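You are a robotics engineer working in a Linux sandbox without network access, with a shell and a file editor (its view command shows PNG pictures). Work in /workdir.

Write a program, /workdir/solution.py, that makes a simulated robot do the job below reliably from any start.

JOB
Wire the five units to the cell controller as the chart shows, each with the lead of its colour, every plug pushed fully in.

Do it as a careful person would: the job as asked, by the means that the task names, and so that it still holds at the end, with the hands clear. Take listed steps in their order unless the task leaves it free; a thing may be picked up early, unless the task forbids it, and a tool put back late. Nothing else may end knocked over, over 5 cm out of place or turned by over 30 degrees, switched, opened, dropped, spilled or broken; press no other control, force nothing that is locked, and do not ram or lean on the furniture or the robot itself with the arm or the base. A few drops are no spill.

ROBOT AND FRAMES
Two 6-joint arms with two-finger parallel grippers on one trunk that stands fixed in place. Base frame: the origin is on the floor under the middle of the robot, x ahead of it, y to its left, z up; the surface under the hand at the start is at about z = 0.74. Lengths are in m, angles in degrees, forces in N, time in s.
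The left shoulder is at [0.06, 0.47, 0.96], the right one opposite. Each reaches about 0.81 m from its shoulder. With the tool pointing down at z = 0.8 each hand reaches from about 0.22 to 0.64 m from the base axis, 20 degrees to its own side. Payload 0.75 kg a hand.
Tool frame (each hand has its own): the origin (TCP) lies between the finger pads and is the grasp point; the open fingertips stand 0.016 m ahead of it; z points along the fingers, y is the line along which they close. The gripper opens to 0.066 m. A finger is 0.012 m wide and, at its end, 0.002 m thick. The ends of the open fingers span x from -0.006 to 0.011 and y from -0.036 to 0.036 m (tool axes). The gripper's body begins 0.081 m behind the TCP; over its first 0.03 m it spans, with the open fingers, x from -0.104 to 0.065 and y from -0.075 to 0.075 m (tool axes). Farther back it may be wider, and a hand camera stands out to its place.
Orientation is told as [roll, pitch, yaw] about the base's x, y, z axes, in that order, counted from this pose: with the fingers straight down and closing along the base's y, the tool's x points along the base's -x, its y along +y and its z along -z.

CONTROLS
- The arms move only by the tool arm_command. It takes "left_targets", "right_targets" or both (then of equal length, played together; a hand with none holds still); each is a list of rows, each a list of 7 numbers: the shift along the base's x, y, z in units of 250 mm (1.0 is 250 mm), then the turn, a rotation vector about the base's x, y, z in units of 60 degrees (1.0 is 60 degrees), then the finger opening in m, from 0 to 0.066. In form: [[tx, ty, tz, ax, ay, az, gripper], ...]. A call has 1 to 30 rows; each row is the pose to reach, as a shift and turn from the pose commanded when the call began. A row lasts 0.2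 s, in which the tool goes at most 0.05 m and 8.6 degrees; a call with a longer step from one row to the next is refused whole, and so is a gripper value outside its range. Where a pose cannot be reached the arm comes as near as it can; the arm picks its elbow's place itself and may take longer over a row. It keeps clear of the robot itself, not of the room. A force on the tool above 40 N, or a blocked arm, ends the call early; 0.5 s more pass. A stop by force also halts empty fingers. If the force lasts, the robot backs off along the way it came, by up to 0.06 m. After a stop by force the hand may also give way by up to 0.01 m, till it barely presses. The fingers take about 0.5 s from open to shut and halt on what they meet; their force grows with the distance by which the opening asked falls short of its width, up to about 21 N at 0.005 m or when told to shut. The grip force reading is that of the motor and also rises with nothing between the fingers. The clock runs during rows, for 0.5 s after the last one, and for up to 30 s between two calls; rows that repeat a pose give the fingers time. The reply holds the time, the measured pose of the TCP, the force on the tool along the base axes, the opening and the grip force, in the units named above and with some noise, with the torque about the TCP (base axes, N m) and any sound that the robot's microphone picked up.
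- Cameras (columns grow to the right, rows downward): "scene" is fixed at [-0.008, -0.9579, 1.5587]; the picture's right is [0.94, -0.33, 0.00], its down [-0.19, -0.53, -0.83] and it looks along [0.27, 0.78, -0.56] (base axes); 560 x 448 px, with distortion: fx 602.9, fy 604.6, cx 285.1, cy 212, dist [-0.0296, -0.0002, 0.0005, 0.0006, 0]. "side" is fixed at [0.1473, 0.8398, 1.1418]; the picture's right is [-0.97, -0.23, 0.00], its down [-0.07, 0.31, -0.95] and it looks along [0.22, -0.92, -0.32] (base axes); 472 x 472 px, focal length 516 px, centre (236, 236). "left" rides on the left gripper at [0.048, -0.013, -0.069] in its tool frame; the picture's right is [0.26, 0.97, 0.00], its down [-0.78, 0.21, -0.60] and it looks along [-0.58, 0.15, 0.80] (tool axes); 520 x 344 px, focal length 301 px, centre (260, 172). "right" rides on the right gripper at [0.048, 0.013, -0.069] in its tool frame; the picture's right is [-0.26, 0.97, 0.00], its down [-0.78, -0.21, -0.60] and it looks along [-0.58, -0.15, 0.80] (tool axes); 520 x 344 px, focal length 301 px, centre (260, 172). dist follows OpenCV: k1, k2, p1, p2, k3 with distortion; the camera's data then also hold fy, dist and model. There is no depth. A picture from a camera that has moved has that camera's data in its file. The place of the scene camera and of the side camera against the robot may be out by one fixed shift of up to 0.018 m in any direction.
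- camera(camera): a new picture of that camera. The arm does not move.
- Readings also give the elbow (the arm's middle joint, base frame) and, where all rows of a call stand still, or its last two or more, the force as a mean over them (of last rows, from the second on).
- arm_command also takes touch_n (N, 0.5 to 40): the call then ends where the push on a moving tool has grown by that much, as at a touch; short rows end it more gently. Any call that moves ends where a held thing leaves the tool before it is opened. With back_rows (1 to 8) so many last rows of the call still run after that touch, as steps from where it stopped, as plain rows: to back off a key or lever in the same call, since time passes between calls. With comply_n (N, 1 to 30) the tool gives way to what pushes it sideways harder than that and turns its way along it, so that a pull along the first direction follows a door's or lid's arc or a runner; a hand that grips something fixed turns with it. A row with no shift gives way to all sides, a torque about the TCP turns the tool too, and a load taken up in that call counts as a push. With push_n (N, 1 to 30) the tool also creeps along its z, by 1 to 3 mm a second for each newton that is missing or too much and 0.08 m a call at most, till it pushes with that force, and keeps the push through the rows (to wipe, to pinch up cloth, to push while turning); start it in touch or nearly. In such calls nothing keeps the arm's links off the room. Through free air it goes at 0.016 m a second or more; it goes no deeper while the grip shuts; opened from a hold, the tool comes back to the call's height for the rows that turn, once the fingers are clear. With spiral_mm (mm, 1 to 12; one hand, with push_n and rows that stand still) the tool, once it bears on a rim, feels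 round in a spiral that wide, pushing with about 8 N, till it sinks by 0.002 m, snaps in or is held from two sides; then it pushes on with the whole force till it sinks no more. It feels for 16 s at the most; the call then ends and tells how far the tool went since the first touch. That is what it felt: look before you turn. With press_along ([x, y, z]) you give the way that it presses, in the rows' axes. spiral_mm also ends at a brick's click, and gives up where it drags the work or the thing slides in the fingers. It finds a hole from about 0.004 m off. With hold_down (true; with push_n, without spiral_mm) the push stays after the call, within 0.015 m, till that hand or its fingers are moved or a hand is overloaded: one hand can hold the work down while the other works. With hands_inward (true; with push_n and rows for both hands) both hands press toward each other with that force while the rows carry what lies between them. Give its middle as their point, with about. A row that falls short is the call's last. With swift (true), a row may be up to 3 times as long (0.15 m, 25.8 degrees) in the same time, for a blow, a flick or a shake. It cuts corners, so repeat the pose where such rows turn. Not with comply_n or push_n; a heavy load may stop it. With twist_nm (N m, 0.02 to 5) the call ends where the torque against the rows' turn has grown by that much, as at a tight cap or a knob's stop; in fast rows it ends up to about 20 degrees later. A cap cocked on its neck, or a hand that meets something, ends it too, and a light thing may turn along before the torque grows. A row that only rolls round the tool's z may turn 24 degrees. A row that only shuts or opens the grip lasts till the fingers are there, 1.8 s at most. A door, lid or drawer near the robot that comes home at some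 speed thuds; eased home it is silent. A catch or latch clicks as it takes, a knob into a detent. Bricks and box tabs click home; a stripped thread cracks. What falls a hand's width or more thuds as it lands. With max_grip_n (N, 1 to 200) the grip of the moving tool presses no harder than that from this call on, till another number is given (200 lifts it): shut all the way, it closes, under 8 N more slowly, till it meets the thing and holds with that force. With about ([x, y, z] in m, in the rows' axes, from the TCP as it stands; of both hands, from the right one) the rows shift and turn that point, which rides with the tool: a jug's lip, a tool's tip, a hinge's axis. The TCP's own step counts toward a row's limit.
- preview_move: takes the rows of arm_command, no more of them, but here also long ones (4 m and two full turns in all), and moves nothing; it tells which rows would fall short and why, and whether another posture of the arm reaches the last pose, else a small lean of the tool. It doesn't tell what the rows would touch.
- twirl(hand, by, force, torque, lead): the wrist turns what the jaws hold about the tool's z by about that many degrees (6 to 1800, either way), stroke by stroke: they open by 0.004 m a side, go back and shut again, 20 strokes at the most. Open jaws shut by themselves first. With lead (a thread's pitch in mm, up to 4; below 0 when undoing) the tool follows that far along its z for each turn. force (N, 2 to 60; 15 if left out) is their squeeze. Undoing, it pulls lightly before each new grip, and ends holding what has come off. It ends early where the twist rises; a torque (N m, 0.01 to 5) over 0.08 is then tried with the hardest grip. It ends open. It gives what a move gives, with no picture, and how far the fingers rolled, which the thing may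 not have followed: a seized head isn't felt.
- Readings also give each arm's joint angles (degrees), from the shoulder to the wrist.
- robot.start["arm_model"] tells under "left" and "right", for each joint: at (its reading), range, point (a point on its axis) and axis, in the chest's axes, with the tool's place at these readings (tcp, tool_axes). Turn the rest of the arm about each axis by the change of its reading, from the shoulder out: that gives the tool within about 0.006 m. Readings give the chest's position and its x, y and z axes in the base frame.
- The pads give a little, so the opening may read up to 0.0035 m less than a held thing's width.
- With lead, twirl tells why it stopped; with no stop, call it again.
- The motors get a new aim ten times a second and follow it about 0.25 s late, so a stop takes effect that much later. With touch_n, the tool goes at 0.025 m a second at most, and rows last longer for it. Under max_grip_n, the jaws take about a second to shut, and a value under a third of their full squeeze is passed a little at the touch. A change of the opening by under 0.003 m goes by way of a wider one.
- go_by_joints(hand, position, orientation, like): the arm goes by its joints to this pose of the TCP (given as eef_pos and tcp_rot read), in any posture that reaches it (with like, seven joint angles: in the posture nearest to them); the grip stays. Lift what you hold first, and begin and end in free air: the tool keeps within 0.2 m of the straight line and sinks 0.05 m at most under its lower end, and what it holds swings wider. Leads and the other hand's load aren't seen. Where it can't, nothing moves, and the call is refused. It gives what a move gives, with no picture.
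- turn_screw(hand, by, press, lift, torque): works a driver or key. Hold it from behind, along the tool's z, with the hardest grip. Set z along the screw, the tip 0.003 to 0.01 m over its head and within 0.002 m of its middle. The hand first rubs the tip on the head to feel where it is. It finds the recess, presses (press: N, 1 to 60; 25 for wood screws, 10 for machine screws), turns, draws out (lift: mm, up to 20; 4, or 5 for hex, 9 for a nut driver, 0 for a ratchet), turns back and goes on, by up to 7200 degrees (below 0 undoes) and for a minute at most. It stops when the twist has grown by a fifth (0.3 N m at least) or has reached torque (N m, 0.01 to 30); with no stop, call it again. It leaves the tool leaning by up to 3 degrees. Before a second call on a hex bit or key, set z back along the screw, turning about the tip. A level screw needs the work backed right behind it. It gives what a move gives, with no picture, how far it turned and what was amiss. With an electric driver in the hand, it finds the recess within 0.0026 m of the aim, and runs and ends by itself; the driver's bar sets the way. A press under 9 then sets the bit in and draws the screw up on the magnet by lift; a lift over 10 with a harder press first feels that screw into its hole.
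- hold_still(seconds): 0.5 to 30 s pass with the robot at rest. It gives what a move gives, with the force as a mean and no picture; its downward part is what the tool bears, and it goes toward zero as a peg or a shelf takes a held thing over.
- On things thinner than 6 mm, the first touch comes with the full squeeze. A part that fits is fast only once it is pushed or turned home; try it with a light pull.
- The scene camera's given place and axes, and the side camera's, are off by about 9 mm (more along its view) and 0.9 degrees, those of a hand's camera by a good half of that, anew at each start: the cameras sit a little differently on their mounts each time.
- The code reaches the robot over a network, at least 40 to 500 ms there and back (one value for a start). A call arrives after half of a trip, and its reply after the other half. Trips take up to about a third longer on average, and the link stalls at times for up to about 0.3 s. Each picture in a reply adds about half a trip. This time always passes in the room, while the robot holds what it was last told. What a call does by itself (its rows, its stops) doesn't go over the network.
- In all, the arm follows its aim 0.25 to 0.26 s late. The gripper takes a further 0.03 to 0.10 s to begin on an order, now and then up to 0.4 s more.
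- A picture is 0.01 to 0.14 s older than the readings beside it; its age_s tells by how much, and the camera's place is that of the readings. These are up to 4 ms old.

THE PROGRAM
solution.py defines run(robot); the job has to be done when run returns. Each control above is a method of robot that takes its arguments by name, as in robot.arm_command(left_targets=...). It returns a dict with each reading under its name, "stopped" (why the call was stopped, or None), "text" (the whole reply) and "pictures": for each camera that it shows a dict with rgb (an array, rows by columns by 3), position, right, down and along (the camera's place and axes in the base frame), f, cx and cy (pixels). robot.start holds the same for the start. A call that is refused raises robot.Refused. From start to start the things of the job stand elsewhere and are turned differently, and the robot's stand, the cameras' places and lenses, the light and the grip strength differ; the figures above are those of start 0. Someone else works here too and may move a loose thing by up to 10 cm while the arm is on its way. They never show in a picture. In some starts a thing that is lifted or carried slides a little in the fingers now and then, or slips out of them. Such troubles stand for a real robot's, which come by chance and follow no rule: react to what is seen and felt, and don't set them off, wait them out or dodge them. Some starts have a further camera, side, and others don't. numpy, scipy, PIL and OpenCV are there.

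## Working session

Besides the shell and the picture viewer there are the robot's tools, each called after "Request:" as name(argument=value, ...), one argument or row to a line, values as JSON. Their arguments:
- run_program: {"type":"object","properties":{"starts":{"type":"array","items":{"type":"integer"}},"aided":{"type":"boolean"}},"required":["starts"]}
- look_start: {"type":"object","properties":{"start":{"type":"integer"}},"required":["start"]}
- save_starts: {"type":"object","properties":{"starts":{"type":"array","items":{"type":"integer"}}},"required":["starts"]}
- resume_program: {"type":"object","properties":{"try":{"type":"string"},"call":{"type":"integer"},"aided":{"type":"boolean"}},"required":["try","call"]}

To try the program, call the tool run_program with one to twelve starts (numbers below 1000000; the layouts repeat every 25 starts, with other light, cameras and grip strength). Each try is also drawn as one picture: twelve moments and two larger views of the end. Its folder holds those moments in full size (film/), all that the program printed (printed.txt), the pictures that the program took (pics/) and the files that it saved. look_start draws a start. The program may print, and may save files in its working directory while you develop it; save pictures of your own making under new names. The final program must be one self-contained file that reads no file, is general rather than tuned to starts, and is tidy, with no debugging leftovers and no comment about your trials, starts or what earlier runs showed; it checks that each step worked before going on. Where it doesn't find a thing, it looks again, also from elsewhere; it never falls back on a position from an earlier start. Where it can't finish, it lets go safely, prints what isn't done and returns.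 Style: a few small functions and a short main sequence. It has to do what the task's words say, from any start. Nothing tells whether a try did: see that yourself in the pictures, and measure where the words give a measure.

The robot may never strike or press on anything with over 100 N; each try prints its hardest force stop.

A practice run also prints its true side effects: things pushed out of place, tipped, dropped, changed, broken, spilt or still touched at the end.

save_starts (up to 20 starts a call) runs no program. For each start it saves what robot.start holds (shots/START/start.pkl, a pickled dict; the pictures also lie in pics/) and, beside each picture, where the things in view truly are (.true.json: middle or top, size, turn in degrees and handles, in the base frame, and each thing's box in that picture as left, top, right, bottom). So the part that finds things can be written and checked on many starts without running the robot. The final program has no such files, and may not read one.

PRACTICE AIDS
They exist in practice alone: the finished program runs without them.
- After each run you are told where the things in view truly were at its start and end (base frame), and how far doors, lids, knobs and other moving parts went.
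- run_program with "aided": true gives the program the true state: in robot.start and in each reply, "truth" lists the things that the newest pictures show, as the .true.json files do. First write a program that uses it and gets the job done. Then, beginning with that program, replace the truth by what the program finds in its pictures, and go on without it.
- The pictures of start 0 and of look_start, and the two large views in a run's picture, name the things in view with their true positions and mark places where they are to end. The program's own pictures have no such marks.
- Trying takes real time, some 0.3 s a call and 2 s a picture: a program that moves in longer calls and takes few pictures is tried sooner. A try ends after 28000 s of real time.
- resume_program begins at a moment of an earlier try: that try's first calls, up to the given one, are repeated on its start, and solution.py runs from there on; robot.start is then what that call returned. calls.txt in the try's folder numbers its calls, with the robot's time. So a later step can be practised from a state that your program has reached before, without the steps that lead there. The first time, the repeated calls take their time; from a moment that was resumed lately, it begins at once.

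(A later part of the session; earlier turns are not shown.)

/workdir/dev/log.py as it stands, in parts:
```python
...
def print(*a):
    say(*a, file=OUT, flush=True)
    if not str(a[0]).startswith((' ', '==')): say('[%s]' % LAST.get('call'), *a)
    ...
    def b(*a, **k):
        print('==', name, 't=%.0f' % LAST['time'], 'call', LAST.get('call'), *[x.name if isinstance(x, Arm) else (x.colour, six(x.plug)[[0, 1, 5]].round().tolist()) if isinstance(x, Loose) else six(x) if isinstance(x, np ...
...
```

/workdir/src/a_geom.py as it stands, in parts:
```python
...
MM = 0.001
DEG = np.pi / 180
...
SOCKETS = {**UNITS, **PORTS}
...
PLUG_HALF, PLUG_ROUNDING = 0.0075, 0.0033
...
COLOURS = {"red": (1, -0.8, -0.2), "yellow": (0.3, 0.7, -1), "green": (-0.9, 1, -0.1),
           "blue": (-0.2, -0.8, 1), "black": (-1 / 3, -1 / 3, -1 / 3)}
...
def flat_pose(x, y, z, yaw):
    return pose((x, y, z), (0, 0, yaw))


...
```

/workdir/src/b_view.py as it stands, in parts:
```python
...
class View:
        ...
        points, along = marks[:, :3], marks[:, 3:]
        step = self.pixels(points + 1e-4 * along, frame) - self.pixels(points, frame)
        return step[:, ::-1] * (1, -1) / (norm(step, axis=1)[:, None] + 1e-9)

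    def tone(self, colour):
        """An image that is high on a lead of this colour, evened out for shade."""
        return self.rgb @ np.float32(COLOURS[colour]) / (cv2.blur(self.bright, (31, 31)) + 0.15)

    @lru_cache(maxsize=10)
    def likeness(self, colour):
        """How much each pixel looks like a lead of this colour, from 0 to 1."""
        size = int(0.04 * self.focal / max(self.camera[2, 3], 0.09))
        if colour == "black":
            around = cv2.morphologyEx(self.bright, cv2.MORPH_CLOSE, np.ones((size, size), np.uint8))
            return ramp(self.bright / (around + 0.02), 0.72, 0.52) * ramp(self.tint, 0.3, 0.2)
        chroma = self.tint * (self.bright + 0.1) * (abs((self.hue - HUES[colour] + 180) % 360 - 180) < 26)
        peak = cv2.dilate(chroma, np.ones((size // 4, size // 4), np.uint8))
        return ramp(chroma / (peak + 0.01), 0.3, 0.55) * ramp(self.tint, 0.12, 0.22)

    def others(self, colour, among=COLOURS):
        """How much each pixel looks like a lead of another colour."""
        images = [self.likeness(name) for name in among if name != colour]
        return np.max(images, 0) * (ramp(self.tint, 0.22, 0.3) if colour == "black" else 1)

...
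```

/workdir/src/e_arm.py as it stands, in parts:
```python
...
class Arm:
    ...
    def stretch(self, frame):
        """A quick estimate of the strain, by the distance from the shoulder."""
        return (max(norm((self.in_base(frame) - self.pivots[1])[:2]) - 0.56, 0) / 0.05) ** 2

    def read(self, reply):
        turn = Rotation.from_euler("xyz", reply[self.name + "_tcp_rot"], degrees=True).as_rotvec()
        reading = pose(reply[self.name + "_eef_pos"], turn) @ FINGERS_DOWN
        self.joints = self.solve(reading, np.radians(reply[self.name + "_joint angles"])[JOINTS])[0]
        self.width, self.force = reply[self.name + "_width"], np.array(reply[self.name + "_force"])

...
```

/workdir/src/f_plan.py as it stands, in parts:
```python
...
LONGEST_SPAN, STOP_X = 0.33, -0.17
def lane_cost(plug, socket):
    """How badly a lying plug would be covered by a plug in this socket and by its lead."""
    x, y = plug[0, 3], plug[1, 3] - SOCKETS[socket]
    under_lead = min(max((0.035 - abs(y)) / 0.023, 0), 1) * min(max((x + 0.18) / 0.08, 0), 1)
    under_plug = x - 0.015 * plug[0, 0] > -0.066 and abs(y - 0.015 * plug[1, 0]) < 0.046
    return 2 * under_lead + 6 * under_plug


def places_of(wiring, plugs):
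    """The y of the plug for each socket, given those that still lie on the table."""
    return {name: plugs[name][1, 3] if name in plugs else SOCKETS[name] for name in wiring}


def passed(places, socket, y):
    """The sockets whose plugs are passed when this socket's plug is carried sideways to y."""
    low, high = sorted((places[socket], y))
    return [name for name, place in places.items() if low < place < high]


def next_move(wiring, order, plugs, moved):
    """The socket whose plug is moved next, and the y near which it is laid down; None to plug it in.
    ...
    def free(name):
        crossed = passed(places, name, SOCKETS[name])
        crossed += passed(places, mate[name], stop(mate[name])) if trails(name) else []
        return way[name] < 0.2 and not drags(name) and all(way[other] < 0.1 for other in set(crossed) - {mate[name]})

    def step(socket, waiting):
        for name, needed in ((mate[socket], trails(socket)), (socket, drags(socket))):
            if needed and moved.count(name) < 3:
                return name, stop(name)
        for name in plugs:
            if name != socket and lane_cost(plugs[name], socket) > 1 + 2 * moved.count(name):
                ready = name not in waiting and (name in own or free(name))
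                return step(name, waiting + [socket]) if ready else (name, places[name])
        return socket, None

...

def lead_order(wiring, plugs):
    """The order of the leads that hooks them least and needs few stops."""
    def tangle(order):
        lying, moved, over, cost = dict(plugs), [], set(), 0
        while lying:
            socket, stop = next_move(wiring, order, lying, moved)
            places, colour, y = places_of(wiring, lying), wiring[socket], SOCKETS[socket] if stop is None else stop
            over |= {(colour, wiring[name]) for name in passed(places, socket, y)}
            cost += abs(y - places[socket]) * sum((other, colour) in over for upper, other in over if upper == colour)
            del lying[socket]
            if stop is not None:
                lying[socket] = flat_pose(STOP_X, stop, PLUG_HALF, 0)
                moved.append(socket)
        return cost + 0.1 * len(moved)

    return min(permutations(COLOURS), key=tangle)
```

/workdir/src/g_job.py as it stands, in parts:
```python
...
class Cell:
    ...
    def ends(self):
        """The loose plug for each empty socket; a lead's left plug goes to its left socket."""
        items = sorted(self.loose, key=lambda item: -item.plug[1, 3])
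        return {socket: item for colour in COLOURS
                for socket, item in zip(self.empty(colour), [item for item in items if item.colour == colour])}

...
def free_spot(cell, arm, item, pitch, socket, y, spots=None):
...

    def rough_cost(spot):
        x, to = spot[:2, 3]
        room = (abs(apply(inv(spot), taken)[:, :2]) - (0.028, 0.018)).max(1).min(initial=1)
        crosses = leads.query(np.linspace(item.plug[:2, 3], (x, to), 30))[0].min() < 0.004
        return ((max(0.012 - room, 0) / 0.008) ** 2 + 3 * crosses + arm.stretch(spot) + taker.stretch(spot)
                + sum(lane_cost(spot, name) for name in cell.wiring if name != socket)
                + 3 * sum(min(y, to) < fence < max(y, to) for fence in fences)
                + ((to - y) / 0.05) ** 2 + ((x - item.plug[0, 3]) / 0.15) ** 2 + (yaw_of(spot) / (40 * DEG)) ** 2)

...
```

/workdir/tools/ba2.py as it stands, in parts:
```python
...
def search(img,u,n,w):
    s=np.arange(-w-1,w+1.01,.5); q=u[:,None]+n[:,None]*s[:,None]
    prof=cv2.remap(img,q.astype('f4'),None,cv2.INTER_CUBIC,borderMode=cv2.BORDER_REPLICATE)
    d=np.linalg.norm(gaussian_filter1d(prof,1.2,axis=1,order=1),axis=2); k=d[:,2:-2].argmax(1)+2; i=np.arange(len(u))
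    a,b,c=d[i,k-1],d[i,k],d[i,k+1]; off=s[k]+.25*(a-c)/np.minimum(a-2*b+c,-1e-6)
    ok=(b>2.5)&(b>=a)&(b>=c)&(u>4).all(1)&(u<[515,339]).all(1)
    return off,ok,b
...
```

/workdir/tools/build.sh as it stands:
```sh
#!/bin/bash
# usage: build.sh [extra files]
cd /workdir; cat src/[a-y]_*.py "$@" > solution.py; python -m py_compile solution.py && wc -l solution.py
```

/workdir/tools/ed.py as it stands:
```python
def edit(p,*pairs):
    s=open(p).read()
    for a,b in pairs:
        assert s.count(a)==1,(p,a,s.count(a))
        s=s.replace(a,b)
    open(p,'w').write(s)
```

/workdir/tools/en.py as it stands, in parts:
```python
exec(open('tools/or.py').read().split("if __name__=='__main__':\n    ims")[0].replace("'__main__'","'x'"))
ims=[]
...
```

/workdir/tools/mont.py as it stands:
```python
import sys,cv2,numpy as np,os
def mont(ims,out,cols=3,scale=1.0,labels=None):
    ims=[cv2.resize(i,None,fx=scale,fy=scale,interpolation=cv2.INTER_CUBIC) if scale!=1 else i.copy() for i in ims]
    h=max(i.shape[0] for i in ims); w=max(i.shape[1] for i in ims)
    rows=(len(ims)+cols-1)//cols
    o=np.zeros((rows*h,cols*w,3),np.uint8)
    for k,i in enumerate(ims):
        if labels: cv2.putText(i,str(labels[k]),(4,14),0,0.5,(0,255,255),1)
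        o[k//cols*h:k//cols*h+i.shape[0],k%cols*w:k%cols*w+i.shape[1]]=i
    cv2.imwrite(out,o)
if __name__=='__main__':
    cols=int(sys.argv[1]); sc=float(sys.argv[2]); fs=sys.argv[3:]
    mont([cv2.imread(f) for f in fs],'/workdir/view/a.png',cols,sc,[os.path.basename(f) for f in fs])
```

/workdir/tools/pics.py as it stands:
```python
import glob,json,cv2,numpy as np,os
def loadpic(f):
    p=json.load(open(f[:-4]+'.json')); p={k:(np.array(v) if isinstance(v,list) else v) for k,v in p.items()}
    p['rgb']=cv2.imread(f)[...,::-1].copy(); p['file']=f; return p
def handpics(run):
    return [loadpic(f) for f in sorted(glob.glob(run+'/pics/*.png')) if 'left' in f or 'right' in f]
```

```bash
cd /workdir && cat tools/lib.py | head -60; python - <<'E'
import glob,re
for f in sorted(glob.glob('runs/0[12]*/log.txt')):
    L=open(f).read().split('\n')
    for i,l in enumerate(L):
        if l.startswith('== order'):
            j=next((x for x in L[i:] if x.startswith('== job')),'')
            print(f[5:17],int(re.search(r'start(\d+)',f)[1])%25,' '.join(re.findall(r"'(\w\w\w)",l)),j[7:])
            break
E
```

```text
import sys,pickle,time,json,glob,os; sys.path.insert(0,'tools')
from mont import mont
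from pics import *
exec(''.join(open(f).read() for f in sorted(glob.glob('src/[a-y]_*.py'))))
np.set_printoptions(precision=1,suppress=True,linewidth=200)
class R: pass
def show(v,k=1):
    im=np.clip(v.rgb[...,::-1]*130*(.6+.4*v.clear[...,None])+30*(1-v.clear[...,None])*[1,0,0],0,255).astype('u1')
    return cv2.resize(im,None,fx=k,fy=k,interpolation=cv2.INTER_CUBIC) if k!=1 else np.ascontiguousarray(im)
def dots(im,px,k=1,c=(255,0,255),r=1):
    for u in px:
        if np.abs(u).max()<5000: cv2.circle(im,tuple((((u+.5)*k-.5)*16).round().astype(int).tolist()),r*16,c,-1,cv2.LINE_AA,4)
def drawplug(im,v,p,k=1,c=(255,255,0)):
    f=inv(v.camera)@p; dots(im,v.pixels(plug_outline(v,f)[0],f),k,c); dots(im,v.pixels(np.array([[PIN_TIP,0,0]]),f),k,(0,0,255),2)
015_start0/l 0 yel gre bla blu red 24 V None loose red(-98 175 18) red(-74 109 18) yel(-40 -165 -14) yel(-25 -96 -8) gre(-54 -250 11) gre(-40 -319 8) blu(-30 264 -1) blu(-26 334 -2) bla(-48 29 6) bla(-40 -38 2)
015_start15/ 15 yel gre bla blu red HORN -0.08499999999999999 loose red(-57 142 -1) red(-58 212 0) yel(-45 -156 -8) yel(-38 -87 -3) gre(-68 -211 -31) gre(-102 -273 -31) blu(-27 319 -2) blu(-30 248 -4) bla(-52 104 -11) bla(-68 36 -13)
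015_start5/l 5 yel gre bla blu red OUT 1 None loose red(-80 70 -2) red(-78 139 -1) yel(-53 -168 -3) yel(-36 -98 -1) gre(-49 -320 -24) gre(-22 -255 -20) blu(-133 285 -29) blu(-97 345 -29) bla(-70 -11 -30) bla(-106 -70 -31)
015_start6/l 6 yel gre bla blu red 24 V None loose red(-83 165 32) red(-48 106 23) yel(-117 -6 6) yel(-109 -77 2) gre(-39 -225 -7) gre(-25 -156 -6) blu(-108 322 -14) blu(-126 255 -14) bla(-44 -47 -5) bla(-36 21 -8)
016_start101 1 yel gre bla blu red 24 V None loose red(-83 176 17) red(-66 107 13) yel(-28 -57 -24) yel(-63 -118 -27) gre(-63 -281 -21) gre(-36 -216 -20) blu(-103 378 12) blu(-89 309 12) bla(-110 -53 -20) bla(-87 13 -13)
016_start102 2 yel gre bla blu red 24 V None loose red(-98 194 9) red(-138 120 19) yel(-96 -216 -6) yel(-88 -148 -6) gre(-123 -300 13) gre(-106 -368 11) blu(-166 312 25) blu(-137 246 23) bla(-60 49 -1) bla(-67 -17 -14)
016_start103 3 yel gre bla blu red 24 V None loose red(-76 185 -30) red(-112 125 -28) yel(-137 -71 0) yel(-138 0 1) gre(-81 -327 36) gre(-122 -271 34) blu(-115 344 13) blu(-98 277 11) bla(-45 23 19) bla(-23 -42 18)
016_start108 8 gre bla yel blu red STOP 0.08499999999999999 loose red(-109 241 0) red(-116 132 -1) yel(-32 -104 22) yel(-90 15 19) gre(-57 -283 -6) gre(-49 -213 -3) blu(-94 362 -20) blu(-121 295 -20) bla(-24 124 -28) bla(-60 121 -29)
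016_start110 10 yel gre bla blu red 24 V None loose red(-55 116 1) red(-55 186 3) yel(-60 -225 -21) yel(-32 -161 -21) gre(-130 -281 -5) blu(-190 327 39) blu(-144 262 52) bla(-44 28 -10) bla(-58 -40 -10)
016_start111 11 yel gre bla blu red 24 V None loose red(-43 187 -9) red(-29 255 -12) yel(-30 -130 -9) yel(-43 -199 -11) gre(-108 -232 5) gre(-100 -302 3) blu(-109 319 -23) blu(-138 256 -23) bla(-84 45 4) bla(-78 -24 4)
016_start112 12 red yel gre bla blu DOOR 0.32379753085447044 loose red(-76 146 16) red(-54 78 14) yel(-76 -213 -18) yel(-53 -147 -15) gre(-67 -317 -25) gre(-98 -380 -27) blu(-38 323 -12) blu(-20 391 -13) bla(-33 -49 9) bla(-47 18 12)
016_start117 17 yel gre bla blu red 24 V None loose red(-93 155 -28) red(-58 216 -27) yel(-89 -85 -15) yel(-117 -148 -23) gre(-113 -296 -37) gre(-72 -239 -32) blu(-60 379 9) blu(-51 309 7) bla(-46 29 12) bla(-31 -38 11)
017_start102 2 yel gre bla blu red STOP 0.08499999999999999 loose red(-137 122 22) red(-98 194 9) yel(-96 -215 -5) yel(-88 -145 -4) gre(-123 -300 12) gre(-107 -368 10) blu(-166 312 26) blu(-137 246 23) bla(-67 -17 -14) bla(-60 48 0)
017_start108 8 gre bla blu red yel LAMP None loose red(-113 202 -2) red(-116 132 -1) yel(-32 -104 22) yel(-56 -39 20) gre(-57 -283 -6) gre(-49 -213 -3) blu(-98 320 -22) blu(-125 256 -22) bla(-62 16 -30) bla(-27 77 -28)
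017_start112 12 red yel gre bla blu DOOR 0.32374007059403775 loose red(-76 145 17) red(-54 78 14) yel(-76 -212 -18) yel(-53 -147 -15) gre(-67 -317 -25) gre(-99 -380 -27) blu(-38 323 -12) blu(-20 391 -13) bla(-33 -49 8) bla(-47 18 13)
017_start117 17 yel gre bla blu red STOP 0.08499999999999999 loose red(-92 155 -28) red(-57 215 -27) yel(-89 -85 -16) yel(-117 -148 -23) gre(-113 -297 -37) gre(-72 -239 -31) blu(-60 379 9) blu(-51 309 7) bla(-45 30 12) bla(-31 -38 12)
017_start118 18 yel gre bla blu red STOP 0.08499999999999999 loose red(-30 151 -23) red(-59 87 -24) yel(-104 -68 16) yel(-86 -134 16) gre(-73 -319 20) gre(-48 -384 18) blu(-56 308 20) blu(-29 241 24) bla(-26 -35 28) bla(-58 27 26)
017_start121 21 yel gre bla blu red SUPPLY 0.185 loose red(-148 80 1) red(-137 13 -1) yel(-69 -180 12) yel(-86 -113 13) gre(-157 -270 -36) gre(-201 -325 -45) blu(-102 307 28) blu(-68 246 27) bla(-41 32 -9) bla(-54 -35 -8)
017_start122 22 yel gre bla blu red STOP 0.08499999999999999 loose red(-68 97 -16) red(-46 164 -16) yel(-138 -163 -14) yel(-118 -96 -15) gre(-32 -327 31) gre(-75 -270 33) blu(-175 311 35) blu(-137 252 36) bla(-42 -16 1) bla(-44 53 2)
017_start123 23 yel gre bla blu red HORN -0.08499999999999999 loose red(-117 117 4) red(-129 185 7) yel(-114 -183 3) yel(-117 -113 4) gre(-74 -299 -26) gre(-42 -236 -24) blu(-129 312 29) blu(-99 249 24) bla(-47 148 -6) bla(-58 79 0)
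018_start127 2 yel gre bla blu red 24 V None loose red(-98 194 9) red(-138 120 21) yel(-96 -216 -5) yel(-89 -147 -6) gre(-123 -300 13) gre(-106 -370 14) blu(-167 312 25) blu(-137 246 23) bla(-67 -17 -14) bla(-60 48 -1)
018_start128 3 yel gre bla blu red 24 V None loose red(-76 185 -30) red(-112 126 -28) yel(-138 -1 1) yel(-137 -72 0) gre(-81 -327 36) gre(-122 -271 33) blu(-115 344 13) blu(-98 277 10) bla(-45 23 18) bla(-22 -42 18)
018_start132 7 yel gre bla blu red 24 V None loose red(-132 112 1) red(-133 181 0) yel(-86 -228 1) yel(-88 -159 1) gre(-162 -279 21) gre(-135 -343 21) blu(-119 322 -1) blu(-122 251 -3) bla(-86 -36 -25) bla(-59 27 -24)
018_start133 8 gre bla blu red yel LAMP None loose red(-113 202 -2) red(-116 132 -1) yel(-32 -104 22) yel(-55 -40 17) gre(-56 -283 -5) gre(-49 -213 -4) blu(-125 256 -22) blu(-98 320 -21) bla(-27 77 -29) bla(-62 16 -30)
018_start134 9 yel gre bla blu red OUT 1 None loose red(-72 151 -20) red(-98 85 -22) yel(-75 -100 -13) yel(-104 -166 -5) gre(-97 -322 -17) gre(-75 -255 -15) blu(-69 269 25) blu(-98 333 26) bla(-113 10 24) bla(-85 -54 25)
018_start138 13 yel gre bla blu red OUT 1 None loose red(-96 172 -18) red(-122 107 -22) yel(-126 -111 -26) yel(-156 -174 -26) gre(-109 -280 31) gre(-71 -339 29) blu(-84 309 25) blu(-54 246 24) bla(-35 -73 28) bla(-68 -11 28)
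018_start141 16 yel gre bla blu red 24 V None loose red(-63 188 -7) red(-76 119 -11) yel(-71 -159 -8) yel(-57 -90 -8) gre(-94 -211 -1) gre(-99 -281 -6) blu(-133 249 -5) blu(-126 319 -4) bla(-124 -17 -24) bla(-95 45 -17)
018_start144 19 yel gre bla blu red 24 V None loose red(-67 192 0) red(-65 122 -1) yel(-114 -189 -38) yel(-70 -135 -35) gre(-161 -278 20) gre(-137 -343 18) blu(-80 245 -4) blu(-75 315 -3) bla(-42 -68 37) bla(-84 -11 36)
018_start145 20 yel gre bla blu red 24 V None loose red(-23 177 -26) red(-52 113 -27) yel(-34 -113 -14) yel(-53 -180 -13) gre(-89 -295 -31) gre(-51 -236 -30) blu(-45 317 -15) blu(-69 251 -20) bla(-114 -52 -24) bla(-84 10 -24)
018_start149 24 yel gre bla blu red 24 V None loose red(-101 180 -24) red(-132 118 -23) yel(-133 -168 -29) yel(-98 -109 -29) gre(-60 -293 -26) gre(-27 -230 -26) blu(-152 246 37) blu(-198 302 47) bla(-51 8 4) bla(-39 -60 9)
019_start123 23 yel gre bla blu red HORN -0.08499999999999999 loose red(-117 117 4) red(-129 185 7) yel(-114 -183 3) yel(-117 -113 3) gre(-74 -299 -26) gre(-42 -236 -25) blu(-129 312 28) blu(-99 249 24) bla(-47 149 -5) bla(-58 79 0)
019_start127 2 yel gre bla blu red 24 V None loose red(-98 194 9) red(-138 120 20) yel(-96 -216 -5) yel(-89 -147 -6) gre(-123 -300 13) gre(-106 -370 11) blu(-167 312 25) blu(-137 246 23) bla(-60 48 0) bla(-67 -17 -14)
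019_start128 3 yel gre bla blu red 24 V None loose red(-76 185 -30) red(-112 126 -28) yel(-138 -1 2) yel(-137 -72 0) gre(-81 -327 36) gre(-122 -271 33) blu(-115 344 13) blu(-98 277 11) bla(-45 23 19) bla(-22 -42 18)
019_start129 4 yel gre bla blu red OUT 1 None loose red(-54 171 -12) red(-71 101 -14) yel(-77 -189 10) yel(-89 -119 11) gre(-40 -264 -21) gre(-69 -328 -25) blu(-102 291 26) blu(-66 230 26) bla(-97 -79 -7) bla(-89 -10 -7)
019_start133 8 gre bla blu red yel LAMP None loose red(-113 202 -2) red(-116 132 -1) yel(-32 -104 22) yel(-55 -39 18) gre(-56 -283 -5) gre(-49 -213 -4) blu(-125 256 -22) blu(-98 321 -21) bla(-62 16 -30) bla(-27 77 -29)
019_start138 13 yel gre bla blu red OUT 1 None loose red(-96 172 -19) red(-122 107 -22) yel(-126 -111 -25) yel(-156 -174 -26) gre(-109 -280 31) gre(-71 -339 29) blu(-84 309 25) blu(-54 246 24) bla(-35 -73 27) bla(-68 -11 28)
019_start139 14 yel gre bla blu red OUT 1 None loose red(-143 82 31) red(-177 142 28) yel(-54 -125 7) yel(-48 -195 3) gre(-66 -295 1) gre(-60 -365 1) blu(-111 350 28) blu(-77 288 27) bla(-121 4 28) bla(-87 -57 29)
019_start149 24 yel gre bla blu red 24 V None loose red(-101 180 -24) red(-132 118 -23) yel(-133 -168 -30) yel(-98 -109 -29) gre(-60 -293 -27) gre(-27 -230 -26) blu(-153 246 37) blu(-198 302 48) bla(-51 9 4) bla(-39 -60 9)
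022_start151 1 yel gre bla blu red 24 V None loose red(-83 176 17) red(-66 107 13) yel(-28 -59 -30) yel(-63 -118 -27) gre(-63 -281 -21) gre(-36 -216 -20) blu(-103 377 12) blu(-89 309 13) bla(-88 13 -13) bla(-110 -53 -21)
022_start152 2 yel gre bla blu red 24 V None loose red(-112 296 24) red(-151 168 12) yel(-96 -216 -6) yel(-88 -147 -8) gre(-123 -301 14) gre(-104 -369 -170) blu(-168 316 19) blu(-187 287 26) bla(-67 -17 -14) bla(-194 123 1)
022_start153 3 yel gre bla blu red 24 V None loose red(-76 185 -30) red(-112 124 -30) yel(-137 -1 1) yel(-137 -71 0) gre(-81 -327 35) gre(-122 -271 34) blu(-116 344 13) blu(-98 276 12) bla(-45 23 18) bla(-22 -43 17)
022_start154 4 yel gre bla blu red OUT 1 None loose red(-71 103 -10) red(-54 171 -13) yel(-132 -263 -32) yel(-89 -119 11) gre(-69 -328 -24) gre(-174 -289 -32) blu(-99 294 26) blu(-66 230 26) bla(-97 -79 -7) bla(-88 -10 -6)
022_start160 10 yel gre bla blu red 24 V None loose red(-55 185 0) red(-54 114 -1) yel(-60 -225 -21) yel(-32 -161 -21) gre(-129 -283 -7) gre(-121 -215 -6) blu(-143 261 46) blu(-190 327 39) bla(-57 -40 -11) bla(-43 27 -10)
022_start161 11 yel gre bla blu red 24 V None loose red(-28 255 -12) red(-42 185 -14) yel(-30 -130 -9) yel(-43 -199 -11) gre(-108 -234 3) gre(-99 -302 -178) blu(-109 319 -23) blu(-137 254 -24) bla(-83 44 4) bla(-78 -24 3)
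022_start162 12 red yel gre bla blu DOOR 0.32376289477444353 loose red(-75 146 16) red(-55 80 20) yel(-76 -213 -18) yel(-118 -35 23) gre(-67 -317 -25) gre(-99 -379 -27) blu(-21 391 -13) blu(-38 323 -12) bla(-47 18 13) bla(-155 -3 23)
022_start163 13 yel gre bla blu red OUT 1 None loose red(-99 261 25) red(-121 107 -22) yel(-156 -175 -27) yel(-126 -111 -27) gre(-109 -281 31) gre(-71 -339 29) blu(-156 267 33) blu(-85 309 25) bla(-68 -11 28) bla(-36 -73 28)
022_start164 14 yel gre bla blu red OUT 1 None loose red(-178 143 30) red(-143 83 31) yel(-54 -125 5) yel(-48 -195 4) gre(-65 -295 4) gre(-59 -365 2) blu(-111 350 28) blu(-78 288 27) bla(-121 4 28) bla(-87 -57 28)
022_start167 17 red yel gre bla blu SUPPLY None loose red(-78 341 7) red(-93 155 -28) yel(-89 -85 -16) yel(-117 -148 -23) gre(-113 -296 -35) gre(-72 -240 -35) blu(-60 380 6) blu(-131 358 27) bla(-31 -38 12) bla(-45 30 11)
022_start173 23 yel gre bla blu red HORN -0.08499999999999999 loose red(-117 116 2) red(-129 184 7) yel(-117 -114 3) yel(-114 -183 3) gre(-75 -299 -26) gre(-42 -236 -25) blu(-129 312 29) blu(-99 249 25) bla(-47 148 -6) bla(-58 79 0)
022_start174 24 bla gre blu red yel LAMP None loose red(-132 117 -26) red(-169 124 -24) yel(-133 -168 -29) yel(-98 -108 -29) gre(-60 -293 -26) gre(-27 -230 -26) blu(-199 300 45) blu(-132 156 -24) bla(-52 8 4) bla(-40 -60 8)
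```

```bash
cd /workdir && mkdir -p old/v22 && cp src/*.py old/v22/ && cat > tools/pl.py <<'E'
import glob,re,sys
exec(open('tools/lib.py').read())
W={'SUPPLY':'red','24 V':'red','STOP':'yellow','IN 2':'yellow','DOOR':'blue','IN 1':'blue','LAMP':'green','OUT 3':'green','HORN':'black','OUT 1':'black'}
def states(pat):
    for f in sorted(glob.glob('runs/'+pat+'/log.txt')):
        L=open(f).read().split('\n')
        for i,l in enumerate(L):
            if l.startswith('== order'):
                j=next((x for x in L[i:] if x.startswith('== job')),'')
                it=[(c,*map(int,v)) for c,*v in re.findall(r'(\w\w\w)\((-?\d+) (-?\d+) (-?\d+)\)',j)]
                if len(it)==10:
                    P={}
                    for c in COLOURS:
                        so=sorted([n for n in W if W[n]==c],key=lambda n:-SOCKETS[n])
                        for n,t in zip(so,sorted([t for t in it if t[0]==c[:3]],key=lambda t:-t[2])): P[n]=flat_pose(t[1]*MM,t[2]*MM,PLUG_HALF,t[3]*DEG)
                    yield f[5:17],int(re.search(r'start(\d+)',f)[1])%25,P
                break
def sim(order,plugs,m):
    lying, moved, over, cost, seq = dict(plugs), [], set(), 0, []
    while lying:
        socket, stop = next_move(W, order, lying, moved)
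        places, colour, y = places_of(W, lying), W[socket], SOCKETS[socket] if stop is None else stop
        lo,hi=sorted((places[socket],y))
        over |= {(colour, W[name]) for name in places if lo-m<places[name]<hi+m and W[name]!=colour}
        cost += abs(y - places[socket]) * sum((other, colour) in over for upper, other in over if upper == colour)
        del lying[socket]; seq.append(socket.replace(' ','')+('' if stop is None else '@%d'%(stop*1000)))
        if stop is not None:
            lying[socket] = flat_pose(STOP_X, stop, PLUG_HALF, 0); moved.append(socket)
    return cost + 0.1 * len(moved), seq, sorted({'/'.join(sorted((a[:3],b[:3]))) for a,b in over if (b,a) in over})
if __name__=='__main__':
  seen=set()
  for name,lay,P in list(states('022*'))+list(states('019*'))+list(states('018*'))+list(states('017*'))+list(states('015*')):
    if lay in seen: continue
    seen.add(lay); last=None
    for m in (0,.012,.025):
        o=min(permutations(COLOURS),key=lambda o:sim(o,P,m)[0]); c,s,h=sim(o,P,m)
        if (s,h)!=last: print(name,lay,m,'%.2f'%c,' '.join(s),h)
        last=s,h
E
python tools/pl.py
```

```text
022_start151 1 0 0.34 24V STOP@84 OUT1 IN2 STOP LAMP OUT3 HORN DOOR@15 SUPPLY IN1 DOOR ['red/yel']
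022_start152 2 0 0.30 24V HORN@-84 OUT1 STOP@84 IN2 STOP OUT3 LAMP HORN DOOR@15 IN1 DOOR SUPPLY []
022_start152 2 0.012 0.74 24V HORN@-84 OUT1 STOP@84 IN2 STOP OUT3 LAMP HORN DOOR@15 IN1 DOOR SUPPLY ['bla/red']
022_start153 3 0 0.34 24V STOP HORN@-43 OUT1 IN2 OUT3 LAMP HORN DOOR@15 SUPPLY IN1 DOOR ['red/yel']
022_start153 3 0.025 0.95 24V SUPPLY STOP HORN@-43 OUT1 IN2 OUT3 LAMP HORN DOOR@15 IN1 DOOR ['blu/red']
022_start154 4 0 0.45 OUT1 24V STOP@84 IN2 DOOR@230 STOP OUT3 LAMP HORN DOOR@15 IN1 DOOR SUPPLY ['red/yel']
022_start154 4 0.025 1.09 OUT1 24V DOOR@15 IN1 DOOR SUPPLY STOP@84 IN2 STOP OUT3 LAMP HORN ['bla/blu', 'blu/yel']
022_start160 10 0 0.44 24V HORN@-40 OUT1 STOP@84 OUT3 IN2 STOP LAMP HORN DOOR@15 SUPPLY IN1 DOOR ['red/yel']
022_start160 10 0.012 1.40 24V SUPPLY HORN@-40 OUT1 STOP@84 OUT3 IN2 STOP LAMP HORN DOOR@15 IN1 DOOR ['blu/red', 'gre/yel']
022_start161 11 0 0.40 24V HORN@-84 OUT1 STOP@84 IN2 SUPPLY@255 STOP LAMP OUT3 HORN DOOR@15 IN1 DOOR SUPPLY []
022_start161 11 0.012 1.10 24V IN1@319 SUPPLY HORN@-84 OUT1 STOP@84 IN2 STOP LAMP OUT3 HORN DOOR@15 IN1 DOOR ['blu/red']
022_start162 12 0 0.40 DOOR@323 SUPPLY 24V STOP@84 HORN@-84 OUT1 IN2 STOP OUT3 LAMP HORN DOOR@15 IN1 DOOR []
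022_start162 12 0.012 1.15 DOOR@15 SUPPLY 24V IN1 IN2@-213 DOOR STOP@84 HORN@-84 OUT1 IN2 STOP OUT3 LAMP HORN ['bla/blu', 'blu/yel']
022_start163 13 0 0.30 OUT1 24V STOP@84 IN2 STOP HORN@-73 OUT3 LAMP HORN DOOR@15 IN1 DOOR SUPPLY []
022_start164 14 0 0.38 OUT1 24V STOP@84 IN2 STOP OUT3 LAMP HORN DOOR@15 SUPPLY IN1 DOOR ['red/yel']
022_start167 17 0 0.30 SUPPLY 24V HORN@-38 OUT1 STOP@84 IN2 STOP LAMP OUT3 HORN DOOR@15 IN1 DOOR []
022_start167 17 0.025 1.16 SUPPLY 24V HORN@-38 OUT1 STOP@84 IN2 STOP LAMP OUT3 HORN DOOR@15 IN1 DOOR ['blu/red']
022_start173 23 0 0.44 HORN@-84 OUT1 24V STOP@84 IN2 STOP OUT3 LAMP HORN DOOR@15 IN1 DOOR SUPPLY ['red/yel']
022_start174 24 0 0.92 LAMP HORN@-138 OUT1 HORN STOP@84 IN2 OUT3 DOOR@15 SUPPLY@185 24V IN1 DOOR SUPPLY STOP ['bla/yel']
022_start174 24 0.012 1.05 LAMP HORN@-138 OUT1 HORN STOP@84 IN2 OUT3 DOOR@15 SUPPLY@185 24V IN1 DOOR SUPPLY STOP ['bla/yel', 'blu/yel']
019_start133 8 0 0.88 LAMP IN2@-104 OUT3 HORN@-134 STOP@-39 OUT1 HORN 24V STOP@84 IN2 DOOR@15 IN1 DOOR SUPPLY STOP ['bla/yel']
019_start133 8 0.012 1.00 LAMP IN2@-104 OUT3 HORN@-134 STOP@-39 OUT1 HORN 24V SUPPLY@202 STOP IN2 DOOR@15 IN1 DOOR SUPPLY ['bla/yel', 'red/yel']
019_start133 8 0.025 1.09 OUT1@77 24V SUPPLY@202 STOP HORN@16 IN2 LAMP OUT3 HORN@-84 OUT1 HORN DOOR@15 IN1 DOOR SUPPLY ['bla/yel', 'red/yel']
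018_start132 7 0 0.44 24V HORN@-36 OUT1 STOP@84 IN2 STOP OUT3 LAMP HORN DOOR@15 IN1 DOOR SUPPLY ['red/yel']
018_start134 9 0 0.37 OUT1 24V STOP@84 IN2 STOP OUT3 LAMP HORN DOOR@15 IN1 DOOR SUPPLY ['red/yel']
018_start141 16 0 0.43 24V HORN@-84 OUT1 STOP@84 IN2 STOP LAMP OUT3 HORN DOOR@15 IN1 DOOR SUPPLY ['red/yel']
018_start141 16 0.012 0.92 LAMP HORN@-120 OUT1 HORN STOP@84 IN2 OUT3 24V DOOR@15 IN1 DOOR SUPPLY STOP ['bla/yel', 'blu/yel']
018_start144 19 0 0.43 24V OUT1 STOP@84 IN2 SUPPLY@192 STOP OUT3 LAMP HORN DOOR@15 IN1 DOOR SUPPLY ['red/yel']
018_start145 20 0 0.44 24V OUT1 STOP@84 IN2 SUPPLY@177 STOP LAMP OUT3 HORN DOOR@15 IN1 DOOR SUPPLY ['red/yel']
017_start118 18 0 0.67 SUPPLY@151 24V HORN@-35 OUT1 STOP@84 IN2 DOOR@241 STOP OUT3 LAMP HORN DOOR@15 IN1 DOOR SUPPLY ['red/yel']
017_start121 21 0 0.54 SUPPLY@185 24V HORN@-35 OUT1 STOP@84 IN2 STOP LAMP OUT3 HORN DOOR@15 IN1 DOOR SUPPLY ['red/yel']
017_start122 22 0 0.56 SUPPLY@164 24V HORN@-84 OUT1 STOP@84 IN2 STOP OUT3 LAMP HORN DOOR@15 IN1 DOOR SUPPLY ['red/yel']
017_start122 22 0.012 1.13 OUT3@-270 LAMP HORN@-126 OUT1 HORN STOP@84 IN2 OUT3 SUPPLY@164 24V DOOR@15 IN1 DOOR SUPPLY STOP ['bla/yel', 'blu/yel']
017_start122 22 0.025 1.13 OUT3@-270 LAMP HORN@-126 OUT1 HORN SUPPLY@164 24V STOP@84 IN2 DOOR@15 IN1 DOOR SUPPLY STOP OUT3 ['bla/yel', 'blu/yel']
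015_start0/l 0 0 0.45 24V HORN@-38 OUT1 STOP@84 IN2 STOP LAMP OUT3 HORN DOOR@15 IN1 DOOR SUPPLY ['red/yel']
015_start15/ 15 0 0.61 HORN@-84 OUT1 24V STOP@84 IN2 SUPPLY@212 DOOR@248 STOP LAMP OUT3 HORN DOOR@15 IN1 DOOR SUPPLY ['red/yel']
015_start15/ 15 0.012 0.91 LAMP HORN@-117 OUT1 HORN STOP@84 IN2 OUT3 24V DOOR@15 IN1 DOOR SUPPLY STOP ['bla/yel', 'blu/yel']
015_start5/l 5 0 0.48 OUT1 SUPPLY@139 24V STOP@84 IN2 STOP OUT3 LAMP HORN DOOR@15 SUPPLY IN1 DOOR ['red/yel']
015_start6/l 6 0 0.35 24V STOP HORN@-47 OUT1 IN2 OUT3 LAMP HORN DOOR@15 IN1 DOOR SUPPLY ['red/yel']
```

```bash
cd /workdir && cat > /tmp/e.py <<'E'
exec(open('tools/ed.py').read())
edit('src/f_plan.py',
('''        for name in plugs:
            if name != socket and lane_cost(plugs[name], socket) > 1 + 2 * moved.count(name):
                ready = name not in waiting and (name in own or free(name))
                return step(name, waiting + [socket]) if ready else (name, places[name])
''','''        for name in (name for name in plugs if name != socket):
            covered = lane_cost(plugs[name], socket) > 1 + 2 * moved.count(name)
            in_line = name not in own and abs(places[name] - SOCKETS[socket]) < 0.02
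            if (covered or in_line) and name not in waiting and (name in own or free(name)):
                return step(name, waiting + [socket])
            if covered:
                return name, places[name]
'''),
('''def lead_order(wiring, plugs):
    """The order of the leads that hooks them least and needs few stops."""
    def tangle(order):
        lying, moved, over, cost = dict(plugs), [], set(), 0
        while lying:
            socket, stop = next_move(wiring, order, lying, moved)
            places, colour, y = places_of(wiring, lying), wiring[socket], SOCKETS[socket] if stop is None else stop
            over |= {(colour, wiring[name]) for name in passed(places, socket, y)}
            cost += abs(y - places[socket]) * sum((other, colour) in over for upper, other in over if upper == colour)
            del lying[socket]
            if stop is not None:
                lying[socket] = flat_pose(STOP_X, stop, PLUG_HALF, 0)
                moved.append(socket)
        return cost + 0.1 * len(moved)

    return min(permutations(COLOURS), key=tangle)
''','''def tangle(wiring, order, plugs, moved):
    """How badly the leads get hooked, and how many stops they need, if they are plugged in this order."""
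    lying, moved, over, cost = dict(plugs), list(moved), set(), 0
    while lying:
        socket, stop = next_move(wiring, order, lying, moved)
        places, colour, y = places_of(wiring, lying), wiring[socket], SOCKETS[socket] if stop is None else stop
        over |= {(colour, wiring[name]) for name in passed(places, socket, y)}
        cost += abs(y - places[socket]) * sum((other, colour) in over for upper, other in over if upper == colour)
        del lying[socket]
        if stop is not None:
            lying[socket] = flat_pose(STOP_X, stop, PLUG_HALF, 0)
            moved.append(socket)
    return cost + 0.1 * len(moved)


def lead_order(wiring, plugs):
    return min(permutations(COLOURS), key=lambda order: tangle(wiring, order, plugs, []))
'''))
E
sed -i 's/for m in (0,.012,.025)/for m in (0,)/' tools/pl.py; python tools/pl.py > /tmp/p0.txt; python /tmp/e.py; python tools/pl.py > /tmp/p1.txt; diff /tmp/p0.txt /tmp/p1.txt
```

```text
2c2
< 022_start152 2 0 0.30 24V HORN@-84 OUT1 STOP@84 IN2 STOP OUT3 LAMP HORN DOOR@15 IN1 DOOR SUPPLY []
---
> 022_start152 2 0 0.30 HORN@-84 OUT1 24V STOP@84 IN2 STOP OUT3 LAMP HORN DOOR@15 IN1 DOOR SUPPLY []
```

```bash
cd /workdir && cat > /tmp/e.py <<'E'
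exec(open('tools/ed.py').read())
edit('src/g_job.py',
('''    def rough_cost(spot):
        x, to = spot[:2, 3]
''','''    @lru_cache
    def outlook(to):
        lying = {name: end.plug for name, end in cell.ends().items()} | {socket: flat_pose(STOP_X, to, PLUG_HALF, 0)}
        return tangle(cell.wiring, cell.order, lying, cell.moved + [socket]) if cell.order else 0

    def rough_cost(spot):
        x, to = spot[:2, 3]
'''),
('''+ 3 * crosses + arm.stretch(spot) + taker.stretch(spot)
                + sum(lane_cost(spot, name) for name in cell.wiring if name != socket)
''','''+ 3 * crosses + arm.stretch(spot) + min(taker.stretch(spot), 3)
                + sum(lane_cost(spot, name) for name in cell.wiring if name != socket) + 6 * outlook(to)
'''))
E
python /tmp/e.py; awk 'length>120{print FILENAME": "FNR}' src/*.py; tools/build.sh dev/log.py
```

```text
1757 solution.py
```

```bash
cd /workdir && cat > /tmp/e.py <<'E'
exec(open('tools/ed.py').read())
edit('src/f_plan.py',
('''def tangle(wiring, order, plugs, moved):
    """How badly the leads get hooked, and how many stops they need, if they are plugged in this order."""
    lying, moved, over, cost = dict(plugs), list(moved), set(), 0
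    while lying:
        socket, stop = next_move(wiring, order, lying, moved)
''','''def tangle(wiring, order, plugs, moved=(), first=()):
    """How badly the leads get hooked, and how many stops they need, after the first moves and then in this order."""
    lying, moved, first, over, cost = dict(plugs), list(moved), list(first), set(), 0
    while lying:
        socket, stop = first.pop(0) if first else next_move(wiring, order, lying, moved)
'''),
('tangle(wiring, order, plugs, []))','tangle(wiring, order, plugs))'))
edit('src/g_job.py',
('''        lying = {name: end.plug for name, end in cell.ends().items()} | {socket: flat_pose(STOP_X, to, PLUG_HALF, 0)}
        return tangle(cell.wiring, cell.order, lying, cell.moved + [socket]) if cell.order else 0
''','''        lying = {name: end.plug for name, end in cell.ends().items()} | {socket: item.plug}
        return tangle(cell.wiring, cell.order, lying, cell.moved, [(socket, to)]) if cell.order else 0
'''))
E
python /tmp/e.py; awk 'length>120{print FILENAME": "FNR}' src/*.py; tools/build.sh dev/log.py
cat > /tmp/t.py <<'E'
exec(open('tools/pl.py').read().split("if __name__")[0])
for name,lay,P in states('022*'):
    o=lead_order(W,P); lying=dict(P); moved=[]
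    while lying:
        s,stop=next_move(W,o,lying,moved)
        if stop is not None:
            t=time.time(); c=[tangle(W,o,lying,moved,[(s,stop+d)]) for d in np.arange(-.14,.145,.028)]
            print(name,s,'%d'%(stop*1000),(6*(np.array(c)-c[5])).round(1),'%.2f'%(time.time()-t))
        del lying[s]
        if stop is not None: lying[s]=flat_pose(STOP_X,stop,PLUG_HALF,0); moved.append(s)
E
python /tmp/t.py
```

```text
1757 solution.py
022_start151 STOP 84 [0.6 0.6 0.6 0.  0.  0.  0.  0.  0.  0.  0. ] 0.01
022_start151 DOOR 15 [0.  0.  0.  0.  0.  0.  0.  0.  0.6 0.6 0.6] 0.00
022_start152 HORN -84 [5.1 5.5 5.8 1.3 0.  0.  0.  0.  0.6 0.6 0.6] 0.01
022_start152 STOP 84 [0.6 0.6 0.6 0.  0.  0.  0.  0.  0.  0.  0. ] 0.01
022_start152 DOOR 15 [0.  0.  0.  0.  0.  0.  0.  0.  0.6 0.6 0.6] 0.00
022_start153 HORN -43 [2.6 2.9 3.3 2.1 2.2 0.  2.8 2.8 5.5 6.  6.5] 0.01
022_start153 DOOR 15 [0.  0.  0.  0.  0.  0.  0.  0.  0.6 0.6 0.6] 0.00
022_start154 STOP 84 [0.6 0.6 0.6 0.  0.  0.  0.  0.  0.  0.  0. ] 0.01
022_start154 DOOR 230 [3.1 3.2 3.4 3.6 3.7 0.  0.  0.  4.3 4.6 5. ] 0.01
022_start154 DOOR 15 [0.  0.  0.  0.  0.  0.  0.  0.  0.6 0.6 0.6] 0.00
022_start160 HORN -40 [4.8 0.  0.  0.  0.  0.  0.6 0.6 5.5 6.  6.6] 0.01
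022_start160 STOP 84 [0.6 0.6 0.6 0.  0.  0.  0.  0.  0.  0.  0. ] 0.01
022_start160 DOOR 15 [0.  0.  0.  0.  0.  0.  0.  0.  0.6 0.6 0.6] 0.00
022_start161 HORN -84 [4.9 5.2 5.6 5.9 0.  0.  0.  0.  0.6 0.6 5.7] 0.01
022_start161 STOP 84 [0.6 0.6 0.6 0.  0.  0.  0.  0.  0.  0.  0. ] 0.01
022_start161 SUPPLY 255 [8.7 6.3 6.  5.6 4.7 0.  0.  0.  4.3 4.5 4.6] 0.00
022_start161 DOOR 15 [0.  0.  0.  0.  0.  0.  0.  0.  0.6 0.6 0.6] 0.00
022_start162 DOOR 323 [ 8.4  8.7  4.5  4.7  4.9  0.   0.   0.   9.8 10.2 10.5] 0.01
022_start162 STOP 84 [0.6 0.6 0.6 0.  0.  0.  0.  0.  0.  0.  0. ] 0.01
022_start162 HORN -84 [3.7 0.9 1.1 1.3 0.  0.  0.  0.  0.6 5.  5.5] 0.01
022_start162 DOOR 15 [0.  0.  0.  0.  0.  0.  0.  0.  0.6 0.6 0.6] 0.00
022_start163 STOP 84 [0.6 0.6 0.6 0.  0.  0.  0.  0.  0.  0.  0. ] 0.01
022_start163 HORN -73 [0.8 1.  1.2 1.3 0.  0.  0.  2.3 2.7 3.  3.3] 0.00
022_start163 DOOR 15 [0.  0.  0.  0.  0.  0.  0.  0.  0.6 0.6 0.6] 0.00
022_start164 STOP 84 [0.6 0.6 0.6 0.  0.  0.  0.  0.  0.  0.  0. ] 0.01
022_start164 DOOR 15 [0.  0.  0.  0.  0.  0.  0.  0.  0.6 0.6 0.6] 0.00
022_start167 HORN -38 [4.9 5.2 4.2 4.4 0.  0.  0.6 0.6 5.6 6.1 6.6] 0.01
022_start167 STOP 84 [0.6 0.6 0.6 0.  0.  0.  0.  0.  0.  0.  0. ] 0.01
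022_start167 DOOR 15 [0.  0.  0.  0.  0.  0.  0.  0.  0.6 0.6 0.6] 0.00
022_start173 HORN -84 [4.7 5.1 5.4 5.7 0.  0.  0.  0.  0.6 0.6 0.6] 0.01
022_start173 STOP 84 [0.6 0.6 0.6 0.  0.  0.  0.  0.  0.  0.  0. ] 0.01
022_start173 DOOR 15 [0.  0.  0.  0.  0.  0.  0.  0.  0.6 0.6 0.6] 0.00
022_start174 HORN -138 [0.6 0.8 1.  1.1 0.  0.  0.  0.  0.  0.  0.6] 0.01
022_start174 STOP 84 [0.6 0.6 0.6 1.1 0.9 0.  0.  0.8 4.3 4.3 4.3] 0.01
022_start174 DOOR 15 [0.  0.  0.  0.  0.  0.  0.  0.  0.6 0.6 0.6] 0.00
022_start174 SUPPLY 185 [6.3 5.6 1.5 0.  0.  0.  0.  0.  0.  0.  2.6] 0.00
```

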